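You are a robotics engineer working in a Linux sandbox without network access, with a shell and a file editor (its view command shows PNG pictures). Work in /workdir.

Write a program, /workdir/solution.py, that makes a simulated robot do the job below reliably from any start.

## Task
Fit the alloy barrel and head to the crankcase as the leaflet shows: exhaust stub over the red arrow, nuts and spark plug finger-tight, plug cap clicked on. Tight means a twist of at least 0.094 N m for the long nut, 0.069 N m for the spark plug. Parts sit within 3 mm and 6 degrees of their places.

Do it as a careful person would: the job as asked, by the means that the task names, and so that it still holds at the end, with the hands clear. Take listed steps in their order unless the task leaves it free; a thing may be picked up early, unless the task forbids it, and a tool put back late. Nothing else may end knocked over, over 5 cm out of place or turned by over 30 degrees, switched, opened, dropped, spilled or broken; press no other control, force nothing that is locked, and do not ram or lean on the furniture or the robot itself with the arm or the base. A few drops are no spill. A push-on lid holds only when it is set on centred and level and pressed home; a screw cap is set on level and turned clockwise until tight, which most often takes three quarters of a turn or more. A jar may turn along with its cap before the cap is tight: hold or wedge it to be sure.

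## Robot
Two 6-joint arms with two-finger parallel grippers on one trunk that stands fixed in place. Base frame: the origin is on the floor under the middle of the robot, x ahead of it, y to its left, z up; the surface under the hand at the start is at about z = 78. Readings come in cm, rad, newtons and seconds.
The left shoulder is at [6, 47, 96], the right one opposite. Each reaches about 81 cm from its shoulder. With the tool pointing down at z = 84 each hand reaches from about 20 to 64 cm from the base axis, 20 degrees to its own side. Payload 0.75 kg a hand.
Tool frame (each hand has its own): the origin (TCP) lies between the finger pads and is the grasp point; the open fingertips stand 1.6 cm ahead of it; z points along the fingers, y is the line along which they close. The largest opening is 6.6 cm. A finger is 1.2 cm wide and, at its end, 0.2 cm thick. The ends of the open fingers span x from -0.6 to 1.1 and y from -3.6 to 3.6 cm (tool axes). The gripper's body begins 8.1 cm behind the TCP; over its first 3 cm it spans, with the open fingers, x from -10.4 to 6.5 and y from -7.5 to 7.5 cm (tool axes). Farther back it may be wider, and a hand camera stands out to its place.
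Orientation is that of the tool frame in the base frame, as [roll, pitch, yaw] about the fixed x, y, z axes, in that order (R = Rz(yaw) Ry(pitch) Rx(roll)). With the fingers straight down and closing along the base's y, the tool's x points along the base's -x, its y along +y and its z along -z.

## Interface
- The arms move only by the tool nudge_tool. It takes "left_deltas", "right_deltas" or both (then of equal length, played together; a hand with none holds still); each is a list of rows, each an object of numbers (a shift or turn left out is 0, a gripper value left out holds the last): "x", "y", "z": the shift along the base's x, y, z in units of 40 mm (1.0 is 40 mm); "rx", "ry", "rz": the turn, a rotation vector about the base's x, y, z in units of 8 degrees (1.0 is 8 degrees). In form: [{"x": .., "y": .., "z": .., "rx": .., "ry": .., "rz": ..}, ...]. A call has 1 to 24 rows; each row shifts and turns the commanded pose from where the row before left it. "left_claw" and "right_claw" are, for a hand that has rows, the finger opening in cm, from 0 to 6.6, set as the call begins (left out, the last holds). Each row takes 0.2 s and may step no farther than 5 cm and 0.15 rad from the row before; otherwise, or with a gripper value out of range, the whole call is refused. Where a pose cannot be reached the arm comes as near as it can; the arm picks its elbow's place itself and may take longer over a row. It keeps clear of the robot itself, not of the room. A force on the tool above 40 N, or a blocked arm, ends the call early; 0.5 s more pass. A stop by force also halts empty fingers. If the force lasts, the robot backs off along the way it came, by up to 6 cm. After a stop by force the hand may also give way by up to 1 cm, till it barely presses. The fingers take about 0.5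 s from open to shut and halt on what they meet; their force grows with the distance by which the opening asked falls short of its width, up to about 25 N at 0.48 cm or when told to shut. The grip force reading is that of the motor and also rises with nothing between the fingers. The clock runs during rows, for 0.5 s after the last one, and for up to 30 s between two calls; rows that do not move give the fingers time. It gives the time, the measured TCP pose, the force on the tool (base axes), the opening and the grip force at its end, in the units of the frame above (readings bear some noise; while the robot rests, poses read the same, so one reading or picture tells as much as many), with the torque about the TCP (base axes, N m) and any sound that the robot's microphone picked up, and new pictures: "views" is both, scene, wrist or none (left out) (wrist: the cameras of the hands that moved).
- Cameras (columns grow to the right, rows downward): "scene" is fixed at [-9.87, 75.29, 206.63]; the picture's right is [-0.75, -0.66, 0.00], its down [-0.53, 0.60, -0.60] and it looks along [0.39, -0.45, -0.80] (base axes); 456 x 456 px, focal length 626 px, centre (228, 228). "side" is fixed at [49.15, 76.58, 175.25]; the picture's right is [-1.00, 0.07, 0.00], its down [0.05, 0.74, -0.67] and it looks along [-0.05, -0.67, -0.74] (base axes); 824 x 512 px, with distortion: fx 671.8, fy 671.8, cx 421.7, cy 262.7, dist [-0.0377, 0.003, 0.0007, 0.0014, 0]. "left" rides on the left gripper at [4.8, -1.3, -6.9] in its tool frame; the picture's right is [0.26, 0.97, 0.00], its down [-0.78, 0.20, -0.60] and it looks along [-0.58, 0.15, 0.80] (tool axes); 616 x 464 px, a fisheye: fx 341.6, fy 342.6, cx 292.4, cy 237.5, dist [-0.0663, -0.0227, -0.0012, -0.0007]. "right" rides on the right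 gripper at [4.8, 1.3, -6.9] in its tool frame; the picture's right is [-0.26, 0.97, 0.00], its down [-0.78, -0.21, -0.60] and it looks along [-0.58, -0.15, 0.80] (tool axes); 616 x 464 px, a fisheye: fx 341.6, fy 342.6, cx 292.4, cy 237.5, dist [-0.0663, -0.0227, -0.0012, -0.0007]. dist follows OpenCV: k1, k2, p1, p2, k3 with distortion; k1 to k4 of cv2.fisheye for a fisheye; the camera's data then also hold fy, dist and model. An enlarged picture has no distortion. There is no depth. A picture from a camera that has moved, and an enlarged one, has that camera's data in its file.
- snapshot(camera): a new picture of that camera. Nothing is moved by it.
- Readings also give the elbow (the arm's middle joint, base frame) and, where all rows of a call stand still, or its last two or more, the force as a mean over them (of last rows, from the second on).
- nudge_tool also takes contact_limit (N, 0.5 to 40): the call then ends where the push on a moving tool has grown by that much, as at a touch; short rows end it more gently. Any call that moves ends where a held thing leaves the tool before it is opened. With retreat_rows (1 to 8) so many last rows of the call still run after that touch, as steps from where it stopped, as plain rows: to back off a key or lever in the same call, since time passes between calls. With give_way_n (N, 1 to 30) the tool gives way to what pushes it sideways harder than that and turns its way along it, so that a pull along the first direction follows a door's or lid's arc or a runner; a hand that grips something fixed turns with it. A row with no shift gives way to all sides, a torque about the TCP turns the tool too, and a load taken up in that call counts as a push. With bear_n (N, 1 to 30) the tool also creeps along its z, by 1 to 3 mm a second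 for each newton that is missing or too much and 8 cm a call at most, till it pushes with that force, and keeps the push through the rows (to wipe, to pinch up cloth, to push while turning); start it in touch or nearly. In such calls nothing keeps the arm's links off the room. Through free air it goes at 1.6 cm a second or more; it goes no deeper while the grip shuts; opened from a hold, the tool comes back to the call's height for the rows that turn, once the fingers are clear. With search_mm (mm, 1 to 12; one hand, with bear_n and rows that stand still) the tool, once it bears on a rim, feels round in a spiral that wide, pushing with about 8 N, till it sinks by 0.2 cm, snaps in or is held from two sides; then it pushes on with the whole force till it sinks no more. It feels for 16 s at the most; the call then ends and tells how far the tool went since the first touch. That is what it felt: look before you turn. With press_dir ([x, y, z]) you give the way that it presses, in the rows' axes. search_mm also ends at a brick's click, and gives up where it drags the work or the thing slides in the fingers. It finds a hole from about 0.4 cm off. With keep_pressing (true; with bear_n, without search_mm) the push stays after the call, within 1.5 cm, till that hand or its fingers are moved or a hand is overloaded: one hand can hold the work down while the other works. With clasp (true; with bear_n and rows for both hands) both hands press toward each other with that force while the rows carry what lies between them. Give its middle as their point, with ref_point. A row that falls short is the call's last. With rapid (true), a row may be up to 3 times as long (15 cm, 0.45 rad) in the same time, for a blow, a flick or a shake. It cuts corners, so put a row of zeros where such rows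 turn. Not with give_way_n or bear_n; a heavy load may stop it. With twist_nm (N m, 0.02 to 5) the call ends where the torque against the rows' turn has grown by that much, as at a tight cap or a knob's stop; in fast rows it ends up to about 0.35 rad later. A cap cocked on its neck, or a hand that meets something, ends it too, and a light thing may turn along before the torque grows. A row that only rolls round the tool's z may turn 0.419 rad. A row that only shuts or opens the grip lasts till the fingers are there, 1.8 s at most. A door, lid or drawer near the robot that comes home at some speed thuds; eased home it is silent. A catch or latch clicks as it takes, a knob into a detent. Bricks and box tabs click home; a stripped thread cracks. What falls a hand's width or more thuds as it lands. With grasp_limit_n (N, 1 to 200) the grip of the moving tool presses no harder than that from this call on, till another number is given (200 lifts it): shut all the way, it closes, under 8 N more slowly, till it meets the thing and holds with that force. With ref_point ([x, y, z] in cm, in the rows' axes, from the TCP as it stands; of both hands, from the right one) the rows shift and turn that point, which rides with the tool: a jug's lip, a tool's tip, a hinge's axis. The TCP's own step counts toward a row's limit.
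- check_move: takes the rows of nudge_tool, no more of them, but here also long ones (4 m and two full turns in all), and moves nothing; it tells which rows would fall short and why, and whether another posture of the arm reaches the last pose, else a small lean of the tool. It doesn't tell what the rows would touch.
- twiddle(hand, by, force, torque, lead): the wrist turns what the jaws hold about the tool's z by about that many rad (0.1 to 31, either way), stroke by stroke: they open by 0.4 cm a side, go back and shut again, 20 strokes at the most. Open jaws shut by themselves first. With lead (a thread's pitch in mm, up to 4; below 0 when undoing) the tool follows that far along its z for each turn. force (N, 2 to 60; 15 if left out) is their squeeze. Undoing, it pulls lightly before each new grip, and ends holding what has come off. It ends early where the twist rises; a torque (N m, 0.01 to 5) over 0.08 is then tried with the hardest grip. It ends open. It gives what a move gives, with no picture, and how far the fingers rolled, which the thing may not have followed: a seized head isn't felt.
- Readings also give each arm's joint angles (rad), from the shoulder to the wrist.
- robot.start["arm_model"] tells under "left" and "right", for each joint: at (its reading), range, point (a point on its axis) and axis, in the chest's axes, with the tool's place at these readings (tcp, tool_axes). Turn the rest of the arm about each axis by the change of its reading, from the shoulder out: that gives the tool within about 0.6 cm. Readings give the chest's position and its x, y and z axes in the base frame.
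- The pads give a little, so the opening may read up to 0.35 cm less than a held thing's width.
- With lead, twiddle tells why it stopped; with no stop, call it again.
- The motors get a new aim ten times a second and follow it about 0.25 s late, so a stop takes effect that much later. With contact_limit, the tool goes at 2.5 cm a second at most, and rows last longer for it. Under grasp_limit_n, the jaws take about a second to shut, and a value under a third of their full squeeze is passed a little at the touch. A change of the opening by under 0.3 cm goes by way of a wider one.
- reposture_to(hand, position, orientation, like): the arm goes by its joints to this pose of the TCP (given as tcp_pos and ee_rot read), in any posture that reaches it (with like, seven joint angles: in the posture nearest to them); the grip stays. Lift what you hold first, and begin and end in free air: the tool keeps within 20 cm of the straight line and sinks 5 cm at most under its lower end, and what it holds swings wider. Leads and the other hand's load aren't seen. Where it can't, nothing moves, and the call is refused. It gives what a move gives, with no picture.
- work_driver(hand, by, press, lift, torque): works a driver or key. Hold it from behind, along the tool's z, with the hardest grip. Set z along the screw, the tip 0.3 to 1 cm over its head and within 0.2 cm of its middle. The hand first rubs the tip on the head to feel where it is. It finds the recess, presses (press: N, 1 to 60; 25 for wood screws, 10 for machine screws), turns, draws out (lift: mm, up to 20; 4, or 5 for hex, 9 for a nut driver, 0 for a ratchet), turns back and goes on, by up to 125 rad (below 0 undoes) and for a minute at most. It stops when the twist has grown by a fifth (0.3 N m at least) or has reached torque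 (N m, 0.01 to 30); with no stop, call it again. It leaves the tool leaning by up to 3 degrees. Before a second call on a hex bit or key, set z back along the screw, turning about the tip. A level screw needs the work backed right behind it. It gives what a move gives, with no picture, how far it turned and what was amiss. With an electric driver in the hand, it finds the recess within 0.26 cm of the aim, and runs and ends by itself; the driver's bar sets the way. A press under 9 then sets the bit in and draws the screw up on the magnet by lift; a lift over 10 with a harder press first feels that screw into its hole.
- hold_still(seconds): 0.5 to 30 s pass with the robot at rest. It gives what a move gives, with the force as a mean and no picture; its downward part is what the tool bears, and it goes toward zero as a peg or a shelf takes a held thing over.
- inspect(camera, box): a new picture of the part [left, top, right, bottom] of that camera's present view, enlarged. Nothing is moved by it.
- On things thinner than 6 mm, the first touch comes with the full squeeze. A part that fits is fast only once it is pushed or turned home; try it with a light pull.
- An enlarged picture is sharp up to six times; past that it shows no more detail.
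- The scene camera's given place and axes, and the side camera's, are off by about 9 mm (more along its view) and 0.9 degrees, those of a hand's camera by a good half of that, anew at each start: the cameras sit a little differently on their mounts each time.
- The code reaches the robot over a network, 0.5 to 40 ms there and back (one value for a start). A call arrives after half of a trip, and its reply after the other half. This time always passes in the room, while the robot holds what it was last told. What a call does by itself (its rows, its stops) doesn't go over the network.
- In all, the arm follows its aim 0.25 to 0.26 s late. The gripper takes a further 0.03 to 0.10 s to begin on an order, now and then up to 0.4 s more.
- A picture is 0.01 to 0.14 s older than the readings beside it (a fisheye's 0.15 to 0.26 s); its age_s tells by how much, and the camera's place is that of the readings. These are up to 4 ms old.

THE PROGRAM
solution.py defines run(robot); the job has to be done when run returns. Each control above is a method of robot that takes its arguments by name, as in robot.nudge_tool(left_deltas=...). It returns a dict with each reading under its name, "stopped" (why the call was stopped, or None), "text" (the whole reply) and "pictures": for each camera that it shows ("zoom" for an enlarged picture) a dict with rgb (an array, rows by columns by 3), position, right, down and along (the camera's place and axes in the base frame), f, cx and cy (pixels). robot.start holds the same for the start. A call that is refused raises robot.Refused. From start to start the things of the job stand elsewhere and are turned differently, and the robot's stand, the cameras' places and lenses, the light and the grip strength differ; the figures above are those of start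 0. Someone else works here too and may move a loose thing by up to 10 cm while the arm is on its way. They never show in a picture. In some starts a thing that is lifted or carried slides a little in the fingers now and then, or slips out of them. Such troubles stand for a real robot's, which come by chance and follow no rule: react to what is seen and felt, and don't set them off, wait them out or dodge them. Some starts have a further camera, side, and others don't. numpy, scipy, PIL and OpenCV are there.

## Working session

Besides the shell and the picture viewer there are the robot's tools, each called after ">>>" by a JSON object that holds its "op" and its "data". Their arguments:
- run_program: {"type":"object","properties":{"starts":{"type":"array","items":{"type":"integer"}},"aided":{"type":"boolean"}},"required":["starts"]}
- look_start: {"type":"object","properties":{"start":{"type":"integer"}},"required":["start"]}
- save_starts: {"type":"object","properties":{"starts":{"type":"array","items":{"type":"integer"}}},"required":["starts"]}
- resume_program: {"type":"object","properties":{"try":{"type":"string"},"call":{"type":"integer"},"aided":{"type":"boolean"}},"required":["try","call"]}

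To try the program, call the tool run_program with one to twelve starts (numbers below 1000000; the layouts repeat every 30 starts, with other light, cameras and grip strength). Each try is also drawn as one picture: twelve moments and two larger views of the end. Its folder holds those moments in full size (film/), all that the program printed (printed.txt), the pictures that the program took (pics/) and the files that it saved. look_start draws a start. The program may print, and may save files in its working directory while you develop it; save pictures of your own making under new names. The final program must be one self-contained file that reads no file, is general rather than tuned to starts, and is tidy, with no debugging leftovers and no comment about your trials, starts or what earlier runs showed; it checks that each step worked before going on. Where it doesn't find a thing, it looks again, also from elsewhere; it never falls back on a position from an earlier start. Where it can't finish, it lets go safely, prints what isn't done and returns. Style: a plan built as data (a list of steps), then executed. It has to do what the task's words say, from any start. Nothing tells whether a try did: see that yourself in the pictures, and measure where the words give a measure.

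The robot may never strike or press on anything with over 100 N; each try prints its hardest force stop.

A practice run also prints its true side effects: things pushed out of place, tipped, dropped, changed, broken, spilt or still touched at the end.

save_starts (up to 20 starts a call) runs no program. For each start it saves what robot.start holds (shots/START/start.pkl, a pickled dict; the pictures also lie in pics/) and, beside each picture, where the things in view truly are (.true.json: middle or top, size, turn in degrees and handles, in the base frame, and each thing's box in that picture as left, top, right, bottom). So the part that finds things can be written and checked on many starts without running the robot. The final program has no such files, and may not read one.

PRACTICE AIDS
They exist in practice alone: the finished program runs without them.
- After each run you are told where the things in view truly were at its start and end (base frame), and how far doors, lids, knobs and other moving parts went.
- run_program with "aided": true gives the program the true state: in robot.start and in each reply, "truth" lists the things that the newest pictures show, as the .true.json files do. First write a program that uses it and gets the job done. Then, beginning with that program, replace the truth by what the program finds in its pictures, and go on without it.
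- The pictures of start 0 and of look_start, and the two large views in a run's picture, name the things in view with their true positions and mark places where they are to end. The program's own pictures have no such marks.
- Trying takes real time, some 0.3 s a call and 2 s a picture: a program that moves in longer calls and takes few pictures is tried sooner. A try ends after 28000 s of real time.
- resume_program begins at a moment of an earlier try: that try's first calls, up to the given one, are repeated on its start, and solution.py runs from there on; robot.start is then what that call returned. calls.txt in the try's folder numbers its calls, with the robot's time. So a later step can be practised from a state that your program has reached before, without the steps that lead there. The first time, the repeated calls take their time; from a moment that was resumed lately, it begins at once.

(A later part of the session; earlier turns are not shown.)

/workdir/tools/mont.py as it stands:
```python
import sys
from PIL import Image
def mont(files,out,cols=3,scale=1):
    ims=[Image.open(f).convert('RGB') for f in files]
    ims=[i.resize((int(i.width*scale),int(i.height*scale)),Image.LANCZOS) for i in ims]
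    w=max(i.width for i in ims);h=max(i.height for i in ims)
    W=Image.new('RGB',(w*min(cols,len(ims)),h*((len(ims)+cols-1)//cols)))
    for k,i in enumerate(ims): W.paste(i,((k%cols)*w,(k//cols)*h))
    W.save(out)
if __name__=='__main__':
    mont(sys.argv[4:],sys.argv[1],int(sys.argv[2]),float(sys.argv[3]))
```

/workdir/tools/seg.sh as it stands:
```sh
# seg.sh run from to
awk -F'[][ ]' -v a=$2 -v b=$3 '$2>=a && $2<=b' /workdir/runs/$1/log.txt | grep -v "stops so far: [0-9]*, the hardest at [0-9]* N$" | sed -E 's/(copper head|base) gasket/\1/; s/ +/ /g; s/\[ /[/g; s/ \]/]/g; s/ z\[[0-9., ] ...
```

>>> {"op": "run_program", "data": {"starts": [451,455,457,460,464,465,467,468,469,472,473,474], "aided": true}}

```text
start 451: the program ran to its end; ended at 612 s after 466 calls; force stops 0; side effects: none; picture: runs/046_start451/film.png
truly, at the start (base frame, cm): crankcase middle [55.9, -4.4, 89.2], turned 12.0 degrees; base gasket middle [41.2, 16.5, 80.1], turned -84.0 degrees; alloy barrel middle [55.2, -21.7, 83.2], turned 0.0 degrees; copper head gasket middle [55.0, 16.0, 80.0], turned -98.0 degrees; cylinder head middle [40.3, -30.5, 80.7], turned 53.0 degrees; long nut middle [40.4, 25.1, 80.7], turned -127.0 degrees; long nut middle [39.6, -19.5, 80.7], turned -128.0 degrees; long nut middle [33.7, 24.7, 78.6], turned -127.0 degrees; long nut middle [38.8, 5.7, 80.7], turned -169.0 degrees; spark plug middle [42.6, 33.9, 81.2], turned 73.0 degrees; plug cap middle [33.9, 33.2, 79.0], turned 50.0 degrees; engine parts board middle [49.0, -1.0, 79.3], turned -90.0 degrees; vice jaw middle [32.0, -64.0, 85.0], slid to 0.0 (shut 0.0, open 8.0); vice screw bar middle [24.5, -64.0, 82.6], turned to 0.0 degrees (shut 0.0, open 200.0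)
truly, at the end (base frame, cm): crankcase middle [53.6, -8.0, 89.2], turned 6.0 degrees; base gasket middle [41.2, 16.5, 80.1], turned -84.0 degrees; alloy barrel middle [44.6, -49.6, 82.0], turned 120.0 degrees; copper head gasket middle [55.0, 16.0, 80.0], turned -98.0 degrees; cylinder head middle [53.0, -64.0, 79.5], turned 75.0 degrees; long nut middle [40.4, 25.1, 80.7], turned -127.0 degrees; long nut middle [43.2, -37.9, 79.5], turned -135.0 degrees; long nut middle [33.7, 24.7, 78.6], turned -127.0 degrees; long nut middle [38.8, 5.7, 80.7], turned -169.0 degrees; spark plug middle [42.6, 33.9, 81.2], turned 73.0 degrees; plug cap middle [33.9, 33.2, 79.0], turned 50.0 degrees; engine parts board middle [49.0, -1.0, 79.3], turned -90.0 degrees; rusty flat bar middle [86.8, -14.0, 78.5], turned -152.0 degrees; pale bristled brush middle [89.3, -17.4, 84.1], turned 54.0 degrees
truly, parts that move: vice jaw slides from 0 (shut) to 80 (open) mm: 0 at the start, 0 to 0 on the way, 0 at the end; vice screw bar turns from 0 (shut) to 200 (open) degrees: 0 at the start, 0 to 0 on the way, 0 at the end
Setback in 'draw the crankcase within reach': the right arm was stopped in row 4 (right hand): the held thing left the tool; the commanded pose is now the measured one
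Setback in 'draw the crankcase within reach': the right arm was stopped in row 2 (right hand): the held thing left the tool; the commanded pose is now the measured one
Setback in 'draw the crankcase within reach': the right arm was stopped in row 1 (right hand): the held thing left the tool; the commanded pose is now the measured one
Setback in 'draw the crankcase within reach': the right arm was stopped in row 5 (right hand): the held thing left the tool; the commanded pose is now the measured one
Setback in 'draw the crankcase within reach': the right arm was stopped in row 5 (right hand): the held thing left the tool; the commanded pose is now the measured one
Setback in 'draw the crankcase within reach': the right arm was stopped in row 1 (right hand): the held thing left the tool; the commanded pose is now the measured one
Setback in 'draw the crankcase within reach': the right arm was stopped in row 5 (right hand): the held thing left the tool; the commanded pose is now the measured one
Setback in 'draw the crankcase within reach': the right arm was stopped in row 1 (right hand): the held thing left the tool; the commanded pose is now the measured one
FAILED 2 draw the crankcase within reach

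start 455: the program ran to its end; ended at 1794 s after 1321 calls; force stops 0; side effects: none; picture: runs/046_start455/film.png
truly, at the start (base frame, cm): crankcase middle [49.0, -11.0, 89.2], turned -90.0 degrees; base gasket middle [36.2, 6.5, 80.1], turned -84.0 degrees; alloy barrel middle [60.3, -30.8, 82.6], turned -125.0 degrees; copper head gasket middle [50.0, 6.0, 80.0], turned -98.0 degrees; cylinder head middle [36.1, -28.9, 80.7], turned -108.0 degrees; long nut middle [38.8, -13.0, 80.7], turned -31.0 degrees; long nut middle [30.7, 22.6, 78.6], turned 64.0 degrees; long nut middle [37.6, -40.3, 80.7], turned 109.0 degrees; long nut middle [39.6, -6.1, 80.7], turned -166.0 degrees; spark plug middle [53.6, 21.5, 81.2], turned 66.0 degrees; plug cap middle [28.0, 6.2, 80.5], turned -114.0 degrees; engine parts board middle [44.0, -11.0, 79.3], turned -90.0 degrees; engine leaflet middle [69.0, 10.0, 91.3], turned -90.0 degrees
truly, at the end (base frame, cm): crankcase middle [44.1, -20.5, 89.2], turned -25.0 degrees; base gasket middle [44.1, -20.5, 90.1], turned -114.0 degrees; alloy barrel middle [43.8, -21.1, 92.9], turned -25.0 degrees; copper head gasket middle [44.1, -20.5, 97.0], turned 65.0 degrees; cylinder head middle [44.1, -20.5, 98.5], turned -25.0 degrees; long nut middle [42.8, -16.7, 99.7], turned -144.0 degrees; long nut middle [45.5, -24.2, 99.7], turned -94.0 degrees; long nut middle [47.8, -19.1, 99.7], turned 37.0 degrees; long nut middle [40.4, -21.8, 99.7], turned 42.0 degrees; spark plug middle [44.1, -20.5, 100.8], turned -57.0 degrees; plug cap middle [44.1, -20.5, 103.3], turned -22.0 degrees; engine parts board middle [44.0, -11.1, 79.3], turned -90.0 degrees
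truly, parts that move: vice jaw slides from 0 (shut) to 80 (open) mm: 0 at the start, 0 to 0 on the way, 0 at the end; vice screw bar turns from 0 (shut) to 200 (open) degrees: 0 at the start, 0 to 0 on the way, 0 at the end; top spares chest drawer slides from 0 (shut) to 315 (open) mm: 0 at the start, 0 to 0 on the way, 0 at the end
Setback in 'tighten a long nut': the right arm was stopped in row 6 (right hand): the held thing left the tool; the commanded pose is now the measured one
DONE
DONE
DONE

start 457: the program ran to its end; ended at 2074 s after 1535 calls; force stops 0; side effects: none; picture: runs/046_start457/film.png
truly, at the start (base frame, cm): crankcase middle [49.0, -6.0, 89.2], turned -90.0 degrees; base gasket middle [36.2, 11.5, 80.1], turned -84.0 degrees; alloy barrel middle [60.4, -29.4, 82.5], turned 150.0 degrees; copper head gasket middle [50.0, 11.0, 80.0], turned -98.0 degrees; cylinder head middle [37.0, -21.4, 80.7], turned -97.0 degrees; long nut middle [55.7, -18.0, 80.7], turned 171.0 degrees; long nut middle [59.8, -6.7, 79.5], turned 75.0 degrees; long nut middle [29.0, -12.7, 79.5], turned -14.0 degrees; long nut middle [27.7, -6.9, 79.5], turned 121.0 degrees; spark plug middle [31.1, 24.6, 82.4], turned 77.0 degrees; plug cap middle [35.6, 20.8, 81.7], turned 38.0 degrees; engine parts board middle [44.0, -6.0, 79.3], turned -90.0 degrees
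truly, at the end (base frame, cm): crankcase middle [45.2, -21.5, 89.2], turned -66.0 degrees; base gasket middle [45.3, -21.5, 90.1], turned -155.0 degrees; alloy barrel middle [44.6, -21.8, 92.9], turned -65.0 degrees; copper head gasket middle [45.1, -21.4, 97.0], turned -65.0 degrees; cylinder head middle [45.2, -21.5, 98.5], turned -65.0 degrees; long nut middle [43.8, -25.2, 99.7], turned 147.0 degrees; long nut middle [46.6, -17.8, 99.7], turned 70.0 degrees; long nut middle [48.9, -22.9, 99.7], turned -96.0 degrees; long nut middle [41.5, -20.1, 99.7], turned -10.0 degrees; spark plug middle [45.2, -21.5, 100.8], turned 174.0 degrees; plug cap middle [45.2, -21.5, 103.3], turned -146.0 degrees
truly, parts that move: vice jaw slides from 0 (shut) to 80 (open) mm: 0 at the start, 0 to 0 on the way, 0 at the end; vice screw bar turns from 0 (shut) to 200 (open) degrees: 0 at the start, 0 to 0 on the way, 0 at the end
Setback in 'draw the crankcase within reach': the long nut slipped out of the fingers
Setback in 'draw the crankcase within reach': the right arm was stopped in row 2 (right hand): the held thing left the tool; the commanded pose is now the measured one
Setback in 'fit the head': the right arm was stopped in row 24 (right hand): the held thing left the tool; the commanded pose is now the measured one
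DONE
DONE
DONE

start 460: the program ran to its end; ended at 2290 s after 1812 calls; force stops 0; side effects: none; picture: runs/046_start460/film.png
truly, at the start (base frame, cm): crankcase middle [54.0, -11.0, 89.2], turned -90.0 degrees; base gasket middle [41.2, 6.5, 80.1], turned -84.0 degrees; alloy barrel middle [60.4, -29.1, 83.2], turned -17.0 degrees; copper head gasket middle [55.0, 6.0, 80.0], turned -98.0 degrees; cylinder head middle [41.7, -39.4, 80.7], turned 175.0 degrees; long nut middle [32.9, -31.4, 79.5], turned 30.0 degrees; long nut middle [38.2, 23.3, 78.6], turned -33.0 degrees; long nut middle [63.5, -10.1, 79.5], turned 104.0 degrees; long nut middle [36.7, -5.4, 80.7], turned 108.0 degrees; spark plug middle [54.1, 20.0, 82.4], turned 2.0 degrees; plug cap middle [42.1, 20.4, 81.7], turned -9.0 degrees; engine parts board middle [49.0, -11.0, 79.3], turned -90.0 degrees
truly, at the end (base frame, cm): crankcase middle [54.0, -11.0, 89.2], turned -90.0 degrees; base gasket middle [41.2, 6.5, 80.1], turned -84.0 degrees; alloy barrel middle [60.4, -29.1, 83.2], turned -17.0 degrees; copper head gasket middle [55.0, 6.0, 80.0], turned -98.0 degrees; cylinder head middle [41.7, -39.4, 80.7], turned 175.0 degrees; long nut middle [32.9, -31.4, 79.5], turned 30.0 degrees; long nut middle [38.2, 23.3, 78.6], turned -33.0 degrees; long nut middle [63.5, -10.1, 79.5], turned 104.0 degrees; long nut middle [36.7, -5.4, 80.7], turned 108.0 degrees; spark plug middle [54.1, 20.0, 82.4], turned 2.0 degrees; plug cap middle [42.1, 20.4, 81.7], turned -9.0 degrees; vice jaw middle [31.9, -74.0, 85.0], slid to 0.0 (shut 0.0, open 8.0); rag middle [70.7, -65.2, 78.3], its own corners [[59.7, -55.2, 78.3], [60.5, -75.6, 78.3], [81.1, -74.9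, 78.3], [80.3, -54.4, 78.4]], 100% lying open; vice screw bar middle [24.5, -74.0, 82.6], turned to 0.0 degrees (shut 0.0, open 200.0)
truly, parts that move: parts scale tare button slides from 0 (shut) to 2 (open) mm: -0 at the start, -0 to -0 on the way, -0 at the end; vice jaw slides from 0 (shut) to 80 (open) mm: 0 at the start, 0 to 0 on the way, 0 at the end; vice screw bar turns from 0 (shut) to 200 (open) degrees: 0 at the start, 0 to 0 on the way, 0 at the end
Setback in 'find the parts': the alloy barrel is nowhere to be seen
Setback in 'find the parts': the alloy barrel is nowhere to be seen
Setback in 'find the parts': the alloy barrel is nowhere to be seen
Setback in 'find the parts': the alloy barrel is nowhere to be seen
Setback in 'find the parts': the alloy barrel is nowhere to be seen
Setback in 'find the parts': the alloy barrel is nowhere to be seen
Setback in 'find the parts': the alloy barrel is nowhere to be seen
Setback in 'find the parts': the alloy barrel is nowhere to be seen
FAILED 1 find the parts

start 464: the program ran to its end; ended at 1827 s after 1369 calls; force stops 0; side effects: none; picture: runs/046_start464/film.png
truly, at the start (base frame, cm): crankcase middle [61.8, -6.4, 89.2], turned -130.0 degrees; base gasket middle [41.2, 16.5, 80.1], turned -84.0 degrees; alloy barrel middle [62.7, -26.2, 83.2], turned 144.0 degrees; copper head gasket middle [55.0, 16.0, 80.0], turned -98.0 degrees; cylinder head middle [44.2, -27.7, 80.7], turned -103.0 degrees; long nut middle [37.4, 24.7, 80.7], turned 147.0 degrees; long nut middle [32.7, -5.7, 79.5], turned -141.0 degrees; long nut middle [33.4, 17.6, 79.5], turned -30.0 degrees; long nut middle [55.1, 6.2, 80.7], turned -23.0 degrees; spark plug middle [42.9,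 31.7, 81.2], turned 84.0 degrees; plug cap middle [40.1, -0.5, 81.7], turned 16.0 degrees; engine parts board middle [49.0, -1.0, 79.3], turned -90.0 degrees
truly, at the end (base frame, cm): crankcase middle [44.0, -22.8, 89.2], turned -102.0 degrees; base gasket middle [44.0, -22.8, 90.1], turned 78.0 degrees; alloy barrel middle [43.3, -22.6, 92.9], turned -102.0 degrees; copper head gasket middle [44.0, -22.7, 97.0], turned 168.0 degrees; cylinder head middle [44.0, -22.7, 98.5], turned -102.0 degrees; long nut middle [40.7, -25.0, 99.7], turned -114.0 degrees; long nut middle [46.1, -26.2, 99.7], turned 124.0 degrees; long nut middle [41.8, -19.5, 99.7], turned 109.0 degrees; long nut middle [47.3, -20.7, 99.7], turned 76.0 degrees; spark plug middle [44.0, -22.7, 100.8], turned 107.0 degrees; plug cap middle [44.0, -22.7, 103.3], turned -145.0 degrees; vice jaw middle [32.0, -64.0, 85.0], slid to 0.0 (shut 0.0, open 8.0); vice screw bar middle [24.5, -64.0, 82.6], turned to 0.0 degrees (shut 0.0, open 200.0)
truly, parts that move: vice jaw slides from 0 (shut) to 80 (open) mm: 0 at the start, 0 to 0 on the way, 0 at the end; vice screw bar turns from 0 (shut) to 200 (open) degrees: 0 at the start, 0 to 0 on the way, 0 at the end; top spares chest drawer slides from 0 (shut) to 315 (open) mm: 0 at the start, 0 to 0 on the way, 0 at the end
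Setback in 'fit the base gasket': the fingers missed the base gasket
Setback in 'fit the base gasket': the base gasket slipped out of the fingers
Setback in 'fit the base gasket': the right arm was stopped in row 2 (right hand): the held thing left the tool; the commanded pose is now the measured one
DONE
DONE
DONE

start 465: the program ran to its end; ended at 1830 s after 1336 calls; force stops 0; side effects: none; picture: runs/046_start465/film.png
truly, at the start (base frame, cm): crankcase middle [57.1, -10.3, 89.2], turned -69.0 degrees; base gasket middle [46.2, 6.5, 80.1], turned -84.0 degrees; alloy barrel middle [61.7, -39.8, 83.2], turned -12.0 degrees; copper head gasket middle [60.0, 6.0, 80.0], turned -98.0 degrees; cylinder head middle [44.4, -40.4, 80.7], turned -20.0 degrees; long nut middle [42.7, 22.2, 79.5], turned 137.0 degrees; long nut middle [45.8, 15.2, 80.7], turned 79.0 degrees; long nut middle [60.6, -22.5, 80.7], turned -80.0 degrees; long nut middle [38.8, 2.8, 79.5], turned 89.0 degrees; spark plug middle [52.1, 23.0, 81.2], turned 50.0 degrees; plug cap middle [63.9, 23.6, 79.0], turned 4.0 degrees; engine parts board middle [54.0, -11.0, 79.3], turned -90.0 degrees; parts scale tare button middle [64.9, 59.5, 79.9], slid to -0.0 (shut 0.0, open 0.2); parts scale middle [73.5, 65.0, 78.9], turned -90.0 degrees
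truly, at the end (base frame, cm): crankcase middle [48.8, -32.3, 89.2], turned -70.0 degrees; base gasket middle [48.9, -32.2, 90.1], turned -161.0 degrees; alloy barrel middle [48.2, -32.5, 92.9], turned -71.0 degrees; copper head gasket middle [48.9, -32.2, 97.0], turned -70.0 degrees; cylinder head middle [48.9, -32.2, 98.5], turned -71.0 degrees; long nut middle [47.2, -35.9, 99.7], turned -57.0 degrees; long nut middle [50.5, -28.7, 99.7], turned 4.0 degrees; long nut middle [52.4, -34.0, 99.7], turned -162.0 degrees; long nut middle [45.3, -30.6, 99.7], turned 83.0 degrees; spark plug middle [48.9, -32.2, 100.8], turned -71.0 degrees; plug cap middle [48.9, -32.2, 103.3], turned 156.0 degrees
truly, parts that move: parts scale tare button slides from 0 (shut) to 2 (open) mm: -0 at the start, -0 to -0 on the way, -0 at the end; vice jaw slides from 0 (shut) to 80 (open) mm: 0 at the start, 0 to 0 on the way, 0 at the end; vice screw bar turns from 0 (shut) to 200 (open) degrees: 0 at the start, 0 to 0 on the way, 0 at the end; top spares chest drawer slides from 0 (shut) to 315 (open) mm: 0 at the start, 0 to 0 on the way, 0 at the end
DONE
DONE
DONE

start 467: the program ran to its end; ended at 1691 s after 1268 calls; force stops 0; side effects: none; picture: runs/046_start467/film.png
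truly, at the start (base frame, cm): crankcase middle [49.0, -6.0, 89.2], turned -90.0 degrees; base gasket middle [36.2, 11.5, 80.1], turned -84.0 degrees; alloy barrel middle [52.9, -25.5, 83.2], turned 33.0 degrees; copper head gasket middle [50.0, 11.0, 80.0], turned -98.0 degrees; cylinder head middle [34.5, -33.4, 80.7], turned 37.0 degrees; long nut middle [43.6, 29.5, 78.7], turned -13.0 degrees; long nut middle [28.3, -20.1, 79.5], turned -124.0 degrees; long nut middle [47.8, 23.5, 80.7], turned -159.0 degrees; long nut middle [39.7, -2.8, 80.7], turned 79.0 degrees; spark plug middle [31.4, 20.7, 82.4], turned -43.0 degrees; plug cap middle [50.7, 30.2, 80.5], turned 52.0 degrees; engine parts board middle [44.0, -6.0, 79.3], turned -90.0 degrees
truly, at the end (base frame, cm): crankcase middle [45.0, -22.5, 89.2], turned -38.0 degrees; base gasket middle [45.1, -22.3, 90.1], turned -128.0 degrees; alloy barrel middle [44.6, -23.0, 92.9], turned -38.0 degrees; copper head gasket middle [45.1, -22.4, 97.0], turned -38.0 degrees; cylinder head middle [45.0, -22.4, 98.5], turned 143.0 degrees; long nut middle [45.5, -26.4, 99.7], turned -173.0 degrees; long nut middle [49.0, -22.0, 99.7], turned 109.0 degrees; long nut middle [44.5, -18.5, 99.7], turned -41.0 degrees; long nut middle [41.1, -22.9, 99.7], turned -35.0 degrees; spark plug middle [45.0, -22.4, 100.8], turned 94.0 degrees; plug cap middle [45.0, -22.4, 103.3], turned -154.0 degrees; vice jaw middle [26.9, -69.0, 85.0], slid to 0.0 (shut 0.0, open 8.0)
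truly, parts that move: vice jaw slides from 0 (shut) to 80 (open) mm: 0 at the start, 0 to 0 on the way, 0 at the end; vice screw bar turns from 0 (shut) to 200 (open) degrees: 0 at the start, 0 to 0 on the way, 0 at the end; parts scale tare button slides from 0 (shut) to 2 (open) mm: -0 at the start, -0 to -0 on the way, -0 at the end; top spares chest drawer slides from 0 (shut) to 315 (open) mm: 0 at the start, 0 to 0 on the way, 0 at the end
DONE
DONE
DONE

start 468: the program ran to its end; ended at 1661 s after 1249 calls; force stops 0; side effects: none; picture: runs/046_start468/film.png
truly, at the start (base frame, cm): crankcase middle [49.0, -6.0, 89.2], turned -90.0 degrees; base gasket middle [36.2, 11.5, 80.1], turned -84.0 degrees; alloy barrel middle [52.1, -22.5, 83.2], turned 86.0 degrees; copper head gasket middle [50.0, 11.0, 80.0], turned -98.0 degrees; cylinder head middle [34.1, -22.5, 80.7], turned -177.0 degrees; long nut middle [58.9, -12.3, 79.5], turned 92.0 degrees; long nut middle [28.3, -1.2, 79.5], turned 116.0 degrees; long nut middle [29.7, -13.6, 79.5], turned -74.0 degrees; long nut middle [39.1, -5.7, 80.7], turned -171.0 degrees; spark plug middle [44.6, 22.9, 82.4], turned 151.0 degrees; plug cap middle [27.6, -4.9, 80.5], turned -178.0 degrees; engine parts board middle [44.0, -6.0, 79.3], turned -90.0 degrees; engine leaflet middle [67.6, 21.0, 91.3], turned -90.0 degrees
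truly, at the end (base frame, cm): crankcase middle [44.9, -22.8, 89.2], turned -66.0 degrees; base gasket middle [44.8, -22.8, 90.1], turned -156.0 degrees; alloy barrel middle [44.3, -23.1, 92.9], turned -65.0 degrees; copper head gasket middle [44.9, -22.8, 97.0], turned -66.0 degrees; cylinder head middle [44.9, -22.8, 98.5], turned 114.0 degrees; long nut middle [41.2, -21.4, 99.7], turned 131.0 degrees; long nut middle [43.5, -26.5, 99.7], turned 10.0 degrees; long nut middle [48.6, -24.2, 99.7], turned 144.0 degrees; long nut middle [46.3, -19.1, 99.7], turned -34.0 degrees; spark plug middle [44.9, -22.8, 100.8], turned -81.0 degrees; plug cap middle [44.9, -22.8, 103.3], turned 146.0 degrees; vice jaw middle [26.9, -69.0, 85.0], slid to 0.0 (shut 0.0, open 8.0)
truly, parts that move: vice jaw slides from 0 (shut) to 80 (open) mm: 0 at the start, 0 to 0 on the way, 0 at the end; parts scale tare button slides from 0 (shut) to 2 (open) mm: -0 at the start, -0 to -0 on the way, -0 at the end; vice screw bar turns from 0 (shut) to 200 (open) degrees: 0 at the start, 0 to 0 on the way, 0 at the end
Setback in 'draw the crankcase within reach': the long nut is not where it was
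DONE
DONE
DONE

start 469: the program ran to its end; ended at 911 s after 863 calls; force stops 0; side effects: none; picture: runs/046_start469/film.png
truly, at the start (base frame, cm): crankcase middle [54.0, -1.0, 89.2], turned -90.0 degrees; base gasket middle [41.2, 16.5, 80.1], turned -84.0 degrees; alloy barrel middle [58.7, -29.7, 83.2], turned 85.0 degrees; copper head gasket middle [55.0, 16.0, 80.0], turned -98.0 degrees; cylinder head middle [37.8, -22.4, 80.7], turned 35.0 degrees; long nut middle [57.5, -10.9, 80.7], turned 132.0 degrees; long nut middle [34.7, -5.5, 79.5], turned 87.0 degrees; long nut middle [64.1, 0.6, 79.5], turned 125.0 degrees; long nut middle [33.8, 4.9, 78.7], turned 119.0 degrees; spark plug middle [50.7, 35.0, 81.2], turned -122.0 degrees; plug cap middle [35.8, 29.3, 81.7], turned -58.0 degrees; engine parts board middle [49.0, -1.0, 79.3], turned -90.0 degrees
truly, at the end (base frame, cm): crankcase middle [54.0, -1.0, 89.2], turned -90.0 degrees; base gasket middle [41.2, 16.5, 80.1], turned -84.0 degrees; alloy barrel middle [58.7, -29.7, 83.2], turned 85.0 degrees; copper head gasket middle [55.0, 16.0, 80.0], turned -98.0 degrees; cylinder head middle [37.8, -22.4, 80.7], turned 35.0 degrees; long nut middle [57.5, -10.9, 80.7], turned 132.0 degrees; long nut middle [34.7, -5.5, 79.5], turned 87.0 degrees; long nut middle [64.1, 0.6, 79.5], turned 125.0 degrees; long nut middle [33.8, 4.9, 78.7], turned 119.0 degrees; spark plug middle [50.7, 35.0, 81.2], turned -122.0 degrees; plug cap middle [35.8, 29.3, 81.7], turned -58.0 degrees; vice jaw middle [32.0, -64.0, 85.0], slid to 0.0 (shut 0.0, open 8.0); vice screw bar middle [24.5, -64.0, 82.6], turned to 0.0 degrees (shut 0.0, open 200.0)
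truly, parts that move: vice jaw slides from 0 (shut) to 80 (open) mm: 0 at the start, 0 to 0 on the way, 0 at the end; vice screw bar turns from 0 (shut) to 200 (open) degrees: 0 at the start, 0 to 0 on the way, 0 at the end; parts scale tare button slides from 0 (shut) to 2 (open) mm: -0 at the start, -0 to -0 on the way, -0 at the end
Setback in 'learn the errors of the arms': the copper head gasket is nowhere to be seen
Setback in 'learn the errors of the arms': the copper head gasket is nowhere to be seen
Setback in 'learn the errors of the arms': the copper head gasket is nowhere to be seen
Setback in 'learn the errors of the arms': the copper head gasket is nowhere to be seen
Setback in 'learn the errors of the arms': the copper head gasket is nowhere to be seen
Setback in 'learn the errors of the arms': the copper head gasket is nowhere to be seen
Setback in 'learn the errors of the arms': the copper head gasket is nowhere to be seen
Setback in 'learn the errors of the arms': the copper head gasket is nowhere to be seen
FAILED 0 learn the errors of the arms

start 472: the program ran to its end; ended at 2442 s after 1840 calls; force stops 0; side effects: none; picture: runs/046_start472/film.png
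truly, at the start (base frame, cm): crankcase middle [48.4, -15.5, 89.2], turned 91.0 degrees; base gasket middle [36.2, 6.5, 80.1], turned -84.0 degrees; alloy barrel middle [59.0, -34.9, 82.9], turned -44.0 degrees; copper head gasket middle [50.0, 6.0, 80.0], turned -98.0 degrees; cylinder head middle [36.1, -37.6, 80.7], turned 88.0 degrees; long nut middle [27.9, 4.0, 79.5], turned -38.0 degrees; long nut middle [59.2, -22.7, 79.5], turned 135.0 degrees; long nut middle [29.8, -6.3, 79.5], turned 2.0 degrees; long nut middle [48.1, -5.3, 80.7], turned 12.0 degrees; spark plug middle [52.6, 24.8, 81.2], turned 95.0 degrees; plug cap middle [45.3, 22.9, 80.5], turned 55.0 degrees; engine parts board middle [44.0, -11.0, 79.3], turned -90.0 degrees; engine leaflet middle [68.7, 12.5, 91.3], turned -89.0 degrees
truly, at the end (base frame, cm): crankcase middle [46.7, -23.7, 89.2], turned 133.0 degrees; base gasket middle [46.7, -23.6, 90.1], turned -137.0 degrees; alloy barrel middle [47.2, -23.2, 92.9], turned 133.0 degrees; copper head gasket middle [46.7, -23.7, 97.0], turned 133.0 degrees; cylinder head middle [46.7, -23.7, 98.5], turned 133.0 degrees; long nut middle [46.5, -27.6, 99.7], turned -128.0 degrees; long nut middle [50.7, -23.8, 99.7], turned -163.0 degrees; long nut middle [42.7, -23.5, 99.7], turned -17.0 degrees; long nut middle [46.9, -19.7, 99.7], turned -143.0 degrees; spark plug middle [46.7, -23.7, 100.8], turned -95.0 degrees; plug cap middle [46.7, -23.7, 103.3], turned -158.0 degrees; engine parts board middle [44.0, -11.0, 79.3], turned -90.0 degrees
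truly, parts that move: vice jaw slides from 0 (shut) to 80 (open) mm: 0 at the start, 0 to 0 on the way, 0 at the end; vice screw bar turns from 0 (shut) to 200 (open) degrees: 0 at the start, 0 to 0 on the way, 0 at the end; top spares chest drawer slides from 0 (shut) to 315 (open) mm: 0 at the start, 0 to 0 on the way, 0 at the end
Setback in 'draw the crankcase within reach': the right arm was stopped in row 2 (right hand): the held thing left the tool; the commanded pose is now the measured one
Setback in 'draw the crankcase within reach': the alloy barrel is nowhere to be seen
Setback in 'draw the crankcase within reach': the alloy barrel is nowhere to be seen
DONE
DONE
DONE

start 473: the program ran to its end; ended at 2029 s after 1524 calls; force stops 0; side effects: none; picture: runs/046_start473/film.png
truly, at the start (base frame, cm): crankcase middle [54.0, 4.0, 89.2], turned -90.0 degrees; base gasket middle [41.2, 21.5, 80.1], turned -84.0 degrees; alloy barrel middle [60.0, -22.9, 83.2], turned -163.0 degrees; copper head gasket middle [55.0, 21.0, 80.0], turned -98.0 degrees; cylinder head middle [41.8, -16.0, 80.7], turned -85.0 degrees; long nut middle [65.0, -5.0, 78.6], turned 159.0 degrees; long nut middle [39.7, -25.1, 80.7], turned -162.0 degrees; long nut middle [42.4, 6.7, 80.7], turned 78.0 degrees; long nut middle [34.0, 10.5, 79.5], turned 78.0 degrees; spark plug middle [41.4, 11.9, 82.4], turned 28.0 degrees; plug cap middle [39.5, 32.5, 81.7], turned 169.0 degrees; engine parts board middle [49.0, 4.0, 79.3], turned -90.0 degrees
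truly, at the end (base frame, cm): crankcase middle [42.8, -17.8, 89.2], turned 12.0 degrees; base gasket middle [42.7, -17.8, 90.1], turned -78.0 degrees; alloy barrel middle [42.9, -18.5, 92.9], turned 11.0 degrees; copper head gasket middle [42.7, -17.8, 97.0], turned -169.0 degrees; cylinder head middle [42.7, -17.8, 98.5], turned 11.0 degrees; long nut middle [39.5, -15.6, 99.7], turned 145.0 degrees; long nut middle [45.0, -14.5, 99.7], turned 97.0 degrees; long nut middle [40.6, -21.1, 99.7], turned -50.0 degrees; long nut middle [46.1, -20.0, 99.7], turned 98.0 degrees; spark plug middle [42.7, -17.8, 100.8], turned 120.0 degrees; plug cap middle [42.7, -17.8, 103.3], turned -107.0 degrees; vice jaw middle [32.0, -59.0, 85.0], slid to 0.0 (shut 0.0, open 8.0); vice screw bar middle [24.5, -59.0, 82.6], turned to 0.0 degrees (shut 0.0, open 200.0)
truly, parts that move: vice jaw slides from 0 (shut) to 80 (open) mm: 0 at the start, 0 to 0 on the way, 0 at the end; vice screw bar turns from 0 (shut) to 200 (open) degrees: 0 at the start, 0 to 0 on the way, 0 at the end; top spares chest drawer slides from 0 (shut) to 315 (open) mm: 0 at the start, 0 to 0 on the way, 0 at the end
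Setback in 'fit the head gasket': the copper head gasket slipped out of the fingers
Setback in 'fit the head gasket': the right arm was stopped in row 2 (left hand): the held thing left the tool; the commanded pose is now the measured one
DONE
DONE
DONE

start 474: the program ran to its end; ended at 1974 s after 1515 calls; force stops 0; side effects: none; picture: runs/046_start474/film.png
truly, at the start (base frame, cm): crankcase middle [59.5, -21.3, 88.9], turned -166.0 degrees; base gasket middle [36.2, 1.5, 80.1], turned -84.0 degrees; alloy barrel middle [57.5, -39.3, 83.2], turned 86.0 degrees; copper head gasket middle [50.0, 1.0, 80.0], turned -98.0 degrees; cylinder head middle [38.1, -34.3, 80.7], turned -158.0 degrees; long nut middle [43.9, 11.0, 80.7], turned 80.0 degrees; long nut middle [48.0, -41.6, 80.7], turned 164.0 degrees; long nut middle [32.2, -17.2, 80.7], turned -177.0 degrees; long nut middle [28.4, 6.8, 79.5], turned 34.0 degrees; spark plug middle [51.3, 19.6, 81.2], turned 129.0 degrees; plug cap middle [51.7, 10.9, 81.7], turned 168.0 degrees; engine parts board middle [44.0, -16.0, 79.3], turned -90.0 degrees; engine leaflet middle [68.6, 10.3, 91.3], turned -88.0 degrees
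truly, at the end (base frame, cm): crankcase middle [46.8, -24.8, 89.2], turned -121.0 degrees; base gasket middle [46.9, -24.7, 90.1], turned -122.0 degrees; alloy barrel middle [46.2, -24.4, 92.9], turned -122.0 degrees; copper head gasket middle [46.8, -24.7, 97.0], turned -121.0 degrees; cylinder head middle [46.8, -24.7, 98.5], turned 58.0 degrees; long nut middle [43.0, -25.7, 99.7], turned -5.0 degrees; long nut middle [45.9, -20.9, 99.7], turned 136.0 degrees; long nut middle [47.8, -28.6, 99.7], turned 10.0 degrees; long nut middle [50.7, -23.8, 99.7], turned 149.0 degrees; spark plug middle [46.8, -24.7, 100.8], turned -158.0 degrees; plug cap middle [46.8, -24.7, 103.3], turned 131.0 degrees; engine parts board middle [43.9, -16.1, 79.3], turned -90.0 degrees
truly, parts that move: vice jaw slides from 0 (shut) to 80 (open) mm: 0 at the start, 0 to 0 on the way, 0 at the end; vice screw bar turns from 0 (shut) to 200 (open) degrees: 0 at the start, 0 to 0 on the way, 0 at the end
DONE
Setback in 'screw the spark plug in': the right arm was at the end of its reach
Setback in 'screw the spark plug in': the spark plug is not where it was
Setback in 'screw the spark plug in': the fingers do not get down round the spark plug
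Setback in 'screw the spark plug in': the spark plug has to be taken in another way
DONE
DONE
```

```bash
cd /workdir; grep -H PROBE runs/046_*/log.txt | sed -E 's#runs/046_start##; s#/log.txt:\[[0-9]+ [0-9]+s\]##; s/ t0[^ ]*( z[^ ]*)?//g'; W=200 bash tools/seg.sh 046_start469 0 60
```

```text
457 PROBE long nut  y-96.0   y-96.0  1 w 1.23 0.22/20
457 PROBE long nut  y-11.0   y-10.0  28 w 1.22 -0.08/-2 -0.1/-2 -0.08/-3 -0.05/-0 -0.02/3 0.0/13 0.17/22
457 PROBE long nut  y69.0 t  y70.0 t 11 w 1.24 -0.1/3 -0.08/0 0.0/4 0.03/6 0.12/13 0.1/17 0.19/29
457 PROBE long nut  y147.0   y147.0  3 w 1.25 0.14/9 0.15/15 0.22/20
457 PROBE spark plug  y174.0   y174.0  1 w 1.51 0.25/20
465 PROBE long nut  y-162.0  y-162.0 2 w 1.28 0.14/20 0.25/24
465 PROBE long nut  y83.0 t  y83.0 t 2 w 1.36 0.14/19 0.19/24
465 PROBE long nut  y4.0  y4.0 3 w 1.21 -0.06/14 -0.02/13 0.18/24
465 PROBE long nut  y-57.0   y-57.0  6 w 1.23 0.03/10 0.04/12 0.09/21 0.14/24 0.15/27 0.17/29
465 PROBE spark plug  y-71.0   y-71.0  1 w 1.58 0.22/19
472 PROBE long nut  y-17.0   y-17.0  40 w 1.23 -0.07/-1 -0.08/-6 -0.06/2 0.0/2 0.01/6 0.16/19 0.19/19
472 PROBE long nut  y-163.0  y-163.0 4 w 1.22 0.11/16 0.14/22 0.12/23 0.22/24
472 PROBE long nut  y-128.0  y-128.0 24 w 1.2 -0.07/-4 -0.07/-5 -0.01/-3 0.03/-3 0.07/9 0.16/22 0.2/26
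472 PROBE long nut  y-143.0  y-143.0 2 w 1.35 0.15/18 0.17/24
472 PROBE spark plug  y-95.0   y-95.0  20 w 1.49 -0.04/3 -0.05/-2 -0.03/-2 -0.03/9 0.02/11 0.08/10 0.15/21
474 PROBE long nut  y9.0  y10.0 t 8 w 1.21 -0.12/-4 -0.06/-5 -0.06/1 -0.05/-0 0.02/6 0.13/17 0.17/23
474 PROBE long nut  y136.0   y136.0  2 w 1.23 0.09/20 0.21/24
474 PROBE long nut  y149.0   y149.0  1 w 1.33 0.2/19
474 PROBE long nut  y-5.0 t  y-5.0 t 20 w 1.24 -0.05/-9 -0.09/-5 -0.08/-2 -0.02/2 0.0/3 0.07/15 0.2/25
474 PROBE spark plug  y-158.0  y-158.0 1 w 1.69 0.18/17
[0 0s] STEP 0 learn the errors of the arms cpu 2
[8 9s] sweep l [44.77 10.24 79.2] ['base', 'copper head gasket']
[9 9s] examine l base m0.99 n205 True [41.06 16.32 80.58] y5.5 t1.2 | true [41.2, 16.5, 80.1] y-84.0 t0
[13 13s] sweep l [36.46 -11.71 79.2] ['copper head']
[17 16s] sweep l [57.59 -11.49 79.2] ['copper head']
[20 19s] sweep l [45.14 12.77 79.2] ['copper head']
[23 22s] sweep l [34.83 28.99 79.2] ['copper head']
[26 25s] sweep l [32.44 14.21 79.2] ['copper head']
[29 28s] sweep l [59.85 36.06 79.2] ['copper head']
[32 31s] sweep l [63.78 13.59 79.2] ['copper head']
[35 34s] sweep l [36.27 44.38 79.2] ['copper head']
[39 39s] sweep l [39.27 -5.43 79.2] ['copper head']
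[42 43s] sweep l [60.26 -5.28 79.2] ['copper head']
[45 46s] sweep l [47.79 15.77 79.2] ['copper head']
[48 49s] sweep l [32.9 19.37 79.2] ['copper head']
[51 52s] sweep l [52.68 33.32 79.2] ['copper head']
[54 55s] sweep l [61.88 12.05 79.2] ['copper head']
[57 58s] sweep l [33.57 35.46 79.2] ['copper head']
[60 62s] sweep l [28.99 2.35 79.2] ['copper head']
```

```bash
cd /workdir && cat src/h_recognise.py; python3 tools/mont.py /tmp/m.png 2 0.8 runs/046_start469/o_0008.jpg runs/046_start469/o_0032.jpg
```

```text
# ---------------------------------------------------------------- recognising things in a picture

PLAIN_WOOD = np.array([0.1, 0.22, 4.9])
COLOURS = {             # ranges of red over green, green over blue and brightness, against the wood's
    "wood": ((-0.06, 0.06), (-0.09, 0.09), (-0.7, 0.5)),
    "brass": ((-0.08, 0.16), (0.12, 1.2), (-1.3, 1)),
    "copper": ((0.1, 0.45), (-0.04, 0.35), (-1, 1)),
    "red": ((0.42, 2), (-0.4, 0.1), (-2.5, 1)),
    "green": ((-1, -0.3), (-0.1, 0.25), (-1, 1)),
    "blue": ((-0.8, -0.25), (-0.75, -0.36), (-1.5, 1)),
    "metal": ((-0.24, -0.06), (-0.38, -0.13), (-1.2, 1)),
}


def tints(view):
    """For each pixel, the logarithms of red over green, green over blue, and green."""
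    red, green, blue = np.log(cv2.GaussianBlur(view.rgb.astype(np.float32), (0, 0), 1.2) + 8).T
    return np.array([red - green, green - blue, green]).T


def wood_tint(view):
    """The tint that a camera gives to the board."""
    seen, tint = tints(view)[::3, ::3].reshape(-1, 3), PLAIN_WOOD
    for width in (0.11, 0.08, 0.05):
        near = (norm((seen - tint) * [1, 1, 0.12], axis=1) < width) & (seen[:, :2].sum(axis=1) > 0.14)
        if near.sum() > 300:
            tint = np.median(seen[near], axis=0)
    return tint


def coloured(view, wood, colour):
    low, high = np.transpose(COLOURS[colour]) + wood
    return cv2.inRange(tints(view), low, high) > 0


def covered(view, solids):
    """The pixels on which these convex solids (lists of corners) lie."""
    mask, back = np.zeros(view.rgb.shape[:2], np.uint8), inv(view.pose)
    for corners in solids:
        pairs = (corners[:, None] + corners).reshape(-1, 3) / 2
        ahead = pairs[apply(back, pairs)[:, 2] > 1]
        if len(ahead) > 2:
            cv2.fillConvexPoly(mask, cv2.convexHull(view.project(ahead).astype(np.int32)), 1)
    return mask > 0


def level_grid(low, high, step, z):
    x, y = np.meshgrid(np.arange(low[0], high[0], step), np.arange(low[1], high[1], step), indexing="ij")
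    return np.dstack([x, y, np.full_like(x, z)])


def from_above(view, mask, grid):
    """A mask of the picture, laid on a level grid of points."""
    return cv2.remap(mask.astype(np.float32), view.project(grid).astype(np.float32), None, cv2.INTER_LINEAR)


def board_in(views, woods):
    """The board's pose: the rectangle of its size that holds most wood, then fitted by its edges."""
    grid = level_grid((10, -80), (90, 80), 0.5, BOARD_TOP)
    wood = np.max([from_above(view, coloured(view, tint, "wood"), grid)
                   for view, tint in zip(views, woods)], axis=0)
    fits = []
    for yaw in np.arange(-8, 9, 2) * DEG:
        corners = apply(flat(40, 75, 0, yaw), at_height(rectangle(*2 * BOARD_HALF), 0))
        stencil = cv2.fillConvexPoly(np.zeros((81, 151), np.float32), corners[:, 1::-1].round().astype(int), 1)
        filled = cv2.filter2D(wood, -1, stencil / stencil.sum(), borderType=cv2.BORDER_CONSTANT)
        best = grid[filled > filled.max() - 0.003].mean(axis=0)
        fits.append((filled.max(), flat(*best, yaw)))
    filled, pose = max(fits, key=lambda fit: fit[0])
    for reach in (1.6, 0.5):
        pose = fit_shape(views, WORKPLACE.shape, pose, doubt(pose, 1, 0.01, 2, 0.005), reach).pose
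    return pose if filled > 0.4 else None


def blobs(view, mask, kind, level):
    """Points, at the height of a thing that rests on a level, where a mask has a patch of its size."""
    step, width = (0.2, 0.5) if kind.radius < 2 else (0.5, 0.45 * kind.radius)
    height = level + (1.0 if kind is CRANKCASE else 0.6 * kind.height)
    middle = view.on_level(view.size / 2, height)[0]
    grid = level_grid(middle - 36, middle + 36, step, height)
    share = cv2.GaussianBlur(from_above(view, mask, grid), (0, 0), width / step)
    span = int(1.5 * min(kind.size, 6) / step) | 1
    peaks = (share > 0.2) & (share == cv2.dilate(share, np.ones((span, span))))
    points = []
    for point in grid[peaks][np.argsort(-share[peaks])]:
        if all(norm(point - other) > 0.8 * kind.size for other in points):
            points.append(point)
    return points


def resting_doubt(kind, pose, slop, settled=True):
    """How well a pose is known when a thing lies flat, or may lean on something."""
    tilt, height = (0.5, 0.03) if settled else (8, 0.4)
    yaw = 15 if kind.period or tilt_of(pose) > 0.3 else 0.1
    return doubt(pose, 0.5 + slop, tilt + 1.2 * slop, yaw, height + 0.5 * slop, kind.middle)


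def merit(fit):
    return fit.share - 3 / (fit.count + 10)


def worth(fit):
    """A fit's merit, and a reward for explaining many edges; for choosing among fits to one picture."""
    return merit(fit) + 0.3 * math.log(fit.count + 1)


def guesses(kind, leaning):
    """Poses, about its foot point, in which a thing might rest flat or lean on something."""
    small = kind.radius < 2
    rests = kind.rests
    if leaning and small:
        rests = [shift(0, 0, kind.middle[2] * abs(math.cos(tilt)) + 0.6 * math.sin(tilt)) @ turn(EX * tilt)
                 @ shift(-kind.middle) for tilt in np.array([25, 50, 72, 108]) * DEG]
    elif leaning:
        rests = [turn([*axis, 0]) for tilt in (7, 20) for axis in ring(tilt * DEG, 8 if tilt > 10 else 4)]
    for rest in rests:
        period = kind.period if tilt_of(rest) < 0.01 or not small else 2 * np.pi
        for yaw in np.arange(0, period or 0.1, (15 if small or leaning else 10) * DEG):
            yield turn(EZ * yaw) @ rest


def gaps_to(screens, points):
    """How far each point lies outside some placed shapes."""
    return np.min([np.full(len(points), np.inf)]
                  + [shape.gap(apply(inv(pose), points)) for shape, pose in screens], axis=0)


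def landed(kind, pose, ray, screens):
    """The pose, moved along a ray to where the thing just touches what bears it."""
    depths = np.arange(-3, 2, 0.1)
    points = (apply(pose, kind.skin) + depths[:, None, None] * ray).reshape(-1, 3)
    free = gaps_to(screens, points).reshape(len(depths), -1).min(axis=1) > 0.32
    return shift(ray * min(depths[:-1][free[:-1] & ~free[1:]], key=abs, default=0)) @ pose


def polish(view, kind, pose, prior, widths, screens, leaning):
    """Fits a thing within ever narrower bands. A small one that leans is kept in touch with what
    bears it, since a picture tells little of its distance."""
    fit = Fit(pose)
    for width in widths:
        hold = np.zeros(6)
        if leaning and kind.radius < 2:
            ray = unit(apply(fit.pose, kind.middle) - view.pose[:3, 3])
            pose = fit.pose = landed(kind, fit.pose, ray, screens)
            hold = 100 * np.r_[ray @ pose[:3, :3], np.cross(kind.middle, ray @ pose[:3, :3])]
        fit = fit_shape([view], kind.shape, fit.pose, prior + np.outer(hold, hold), width, screens, pose)
    return fit


def recognise(view, kind, point, levels, slop, screens, leaning=False):
    """The best fit of a kind of thing near the line of sight to a point; slop (cm) is how far off
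    the camera's pose may put it."""
    pixel, tried = view.project(point), []
    for level, guess in itertools.product(levels, guesses(kind, leaning)):
        anchor = apply(guess, EZ * PLATE_TOP if kind is CRANKCASE else kind.middle)
        pose = shift(view.on_level(pixel, level + anchor[2])[0] - anchor) @ guess
        tried.append(slide_onto(view, kind.shape, pose, 0.6 * kind.size, 0.05 + 0.035 * kind.size,
                                True, screens))
    widths = 0.2 + 0.06 * kind.size, 0.1 + 0.02 * kind.size
    fits = [polish(view, kind, pose, resting_doubt(kind, pose, slop, not leaning), widths, screens, leaning)
            for pose, _ in sorted(tried, key=lambda entry: -entry[1])[:4 + 2 * len(levels)]]
    return max(fits, key=lambda fit: worth(fit) + 0.5 * np.clip(
        gaps_to(screens, apply(fit.pose, kind.skin)).min() + 0.15 + slop, -0.4, 0))


def stub_sign(view, pose, screens):
    """1 if a picture shows the stub of a barrel with this pose, -1 if it shows none there, else 0."""
    if len(view.outline(STUB, pose, screens)[0]) < 40:
        return 0
    score = merit(fit_shape([view], STUB, pose, doubt(pose, 0.05, 0.5), 0.2, screens))
    return int(score > 0.62) - int(score < 0.35)


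def refit(view, kind, poses, prior, reach, screens, level=True, leaning=False):
    """The best fit from some likely poses, each as it is and slid by up to reach cm onto edges."""
    fits, widths = [], (0.15 + 0.015 * kind.size * min(reach, 2), 0.1)
    for pose in poses:
        slid, _ = slide_onto(view, kind.shape, pose, reach, 0.04 + 0.01 * kind.size + 0.03 * reach, level, screens)
        for start in [slid] + [pose] * int(apart(pose, slid)[0] > 0.1):
            fits.append(polish(view, kind, start, prior, widths, screens, leaning))
        best = max(fits, key=lambda fit: worth(fit) - 0.3 * apart(fit.pose, poses[0])[1])
        if merit(best) > 0.85 and apart(best.pose, pose)[1] < 0.08:
            break
    return best
```

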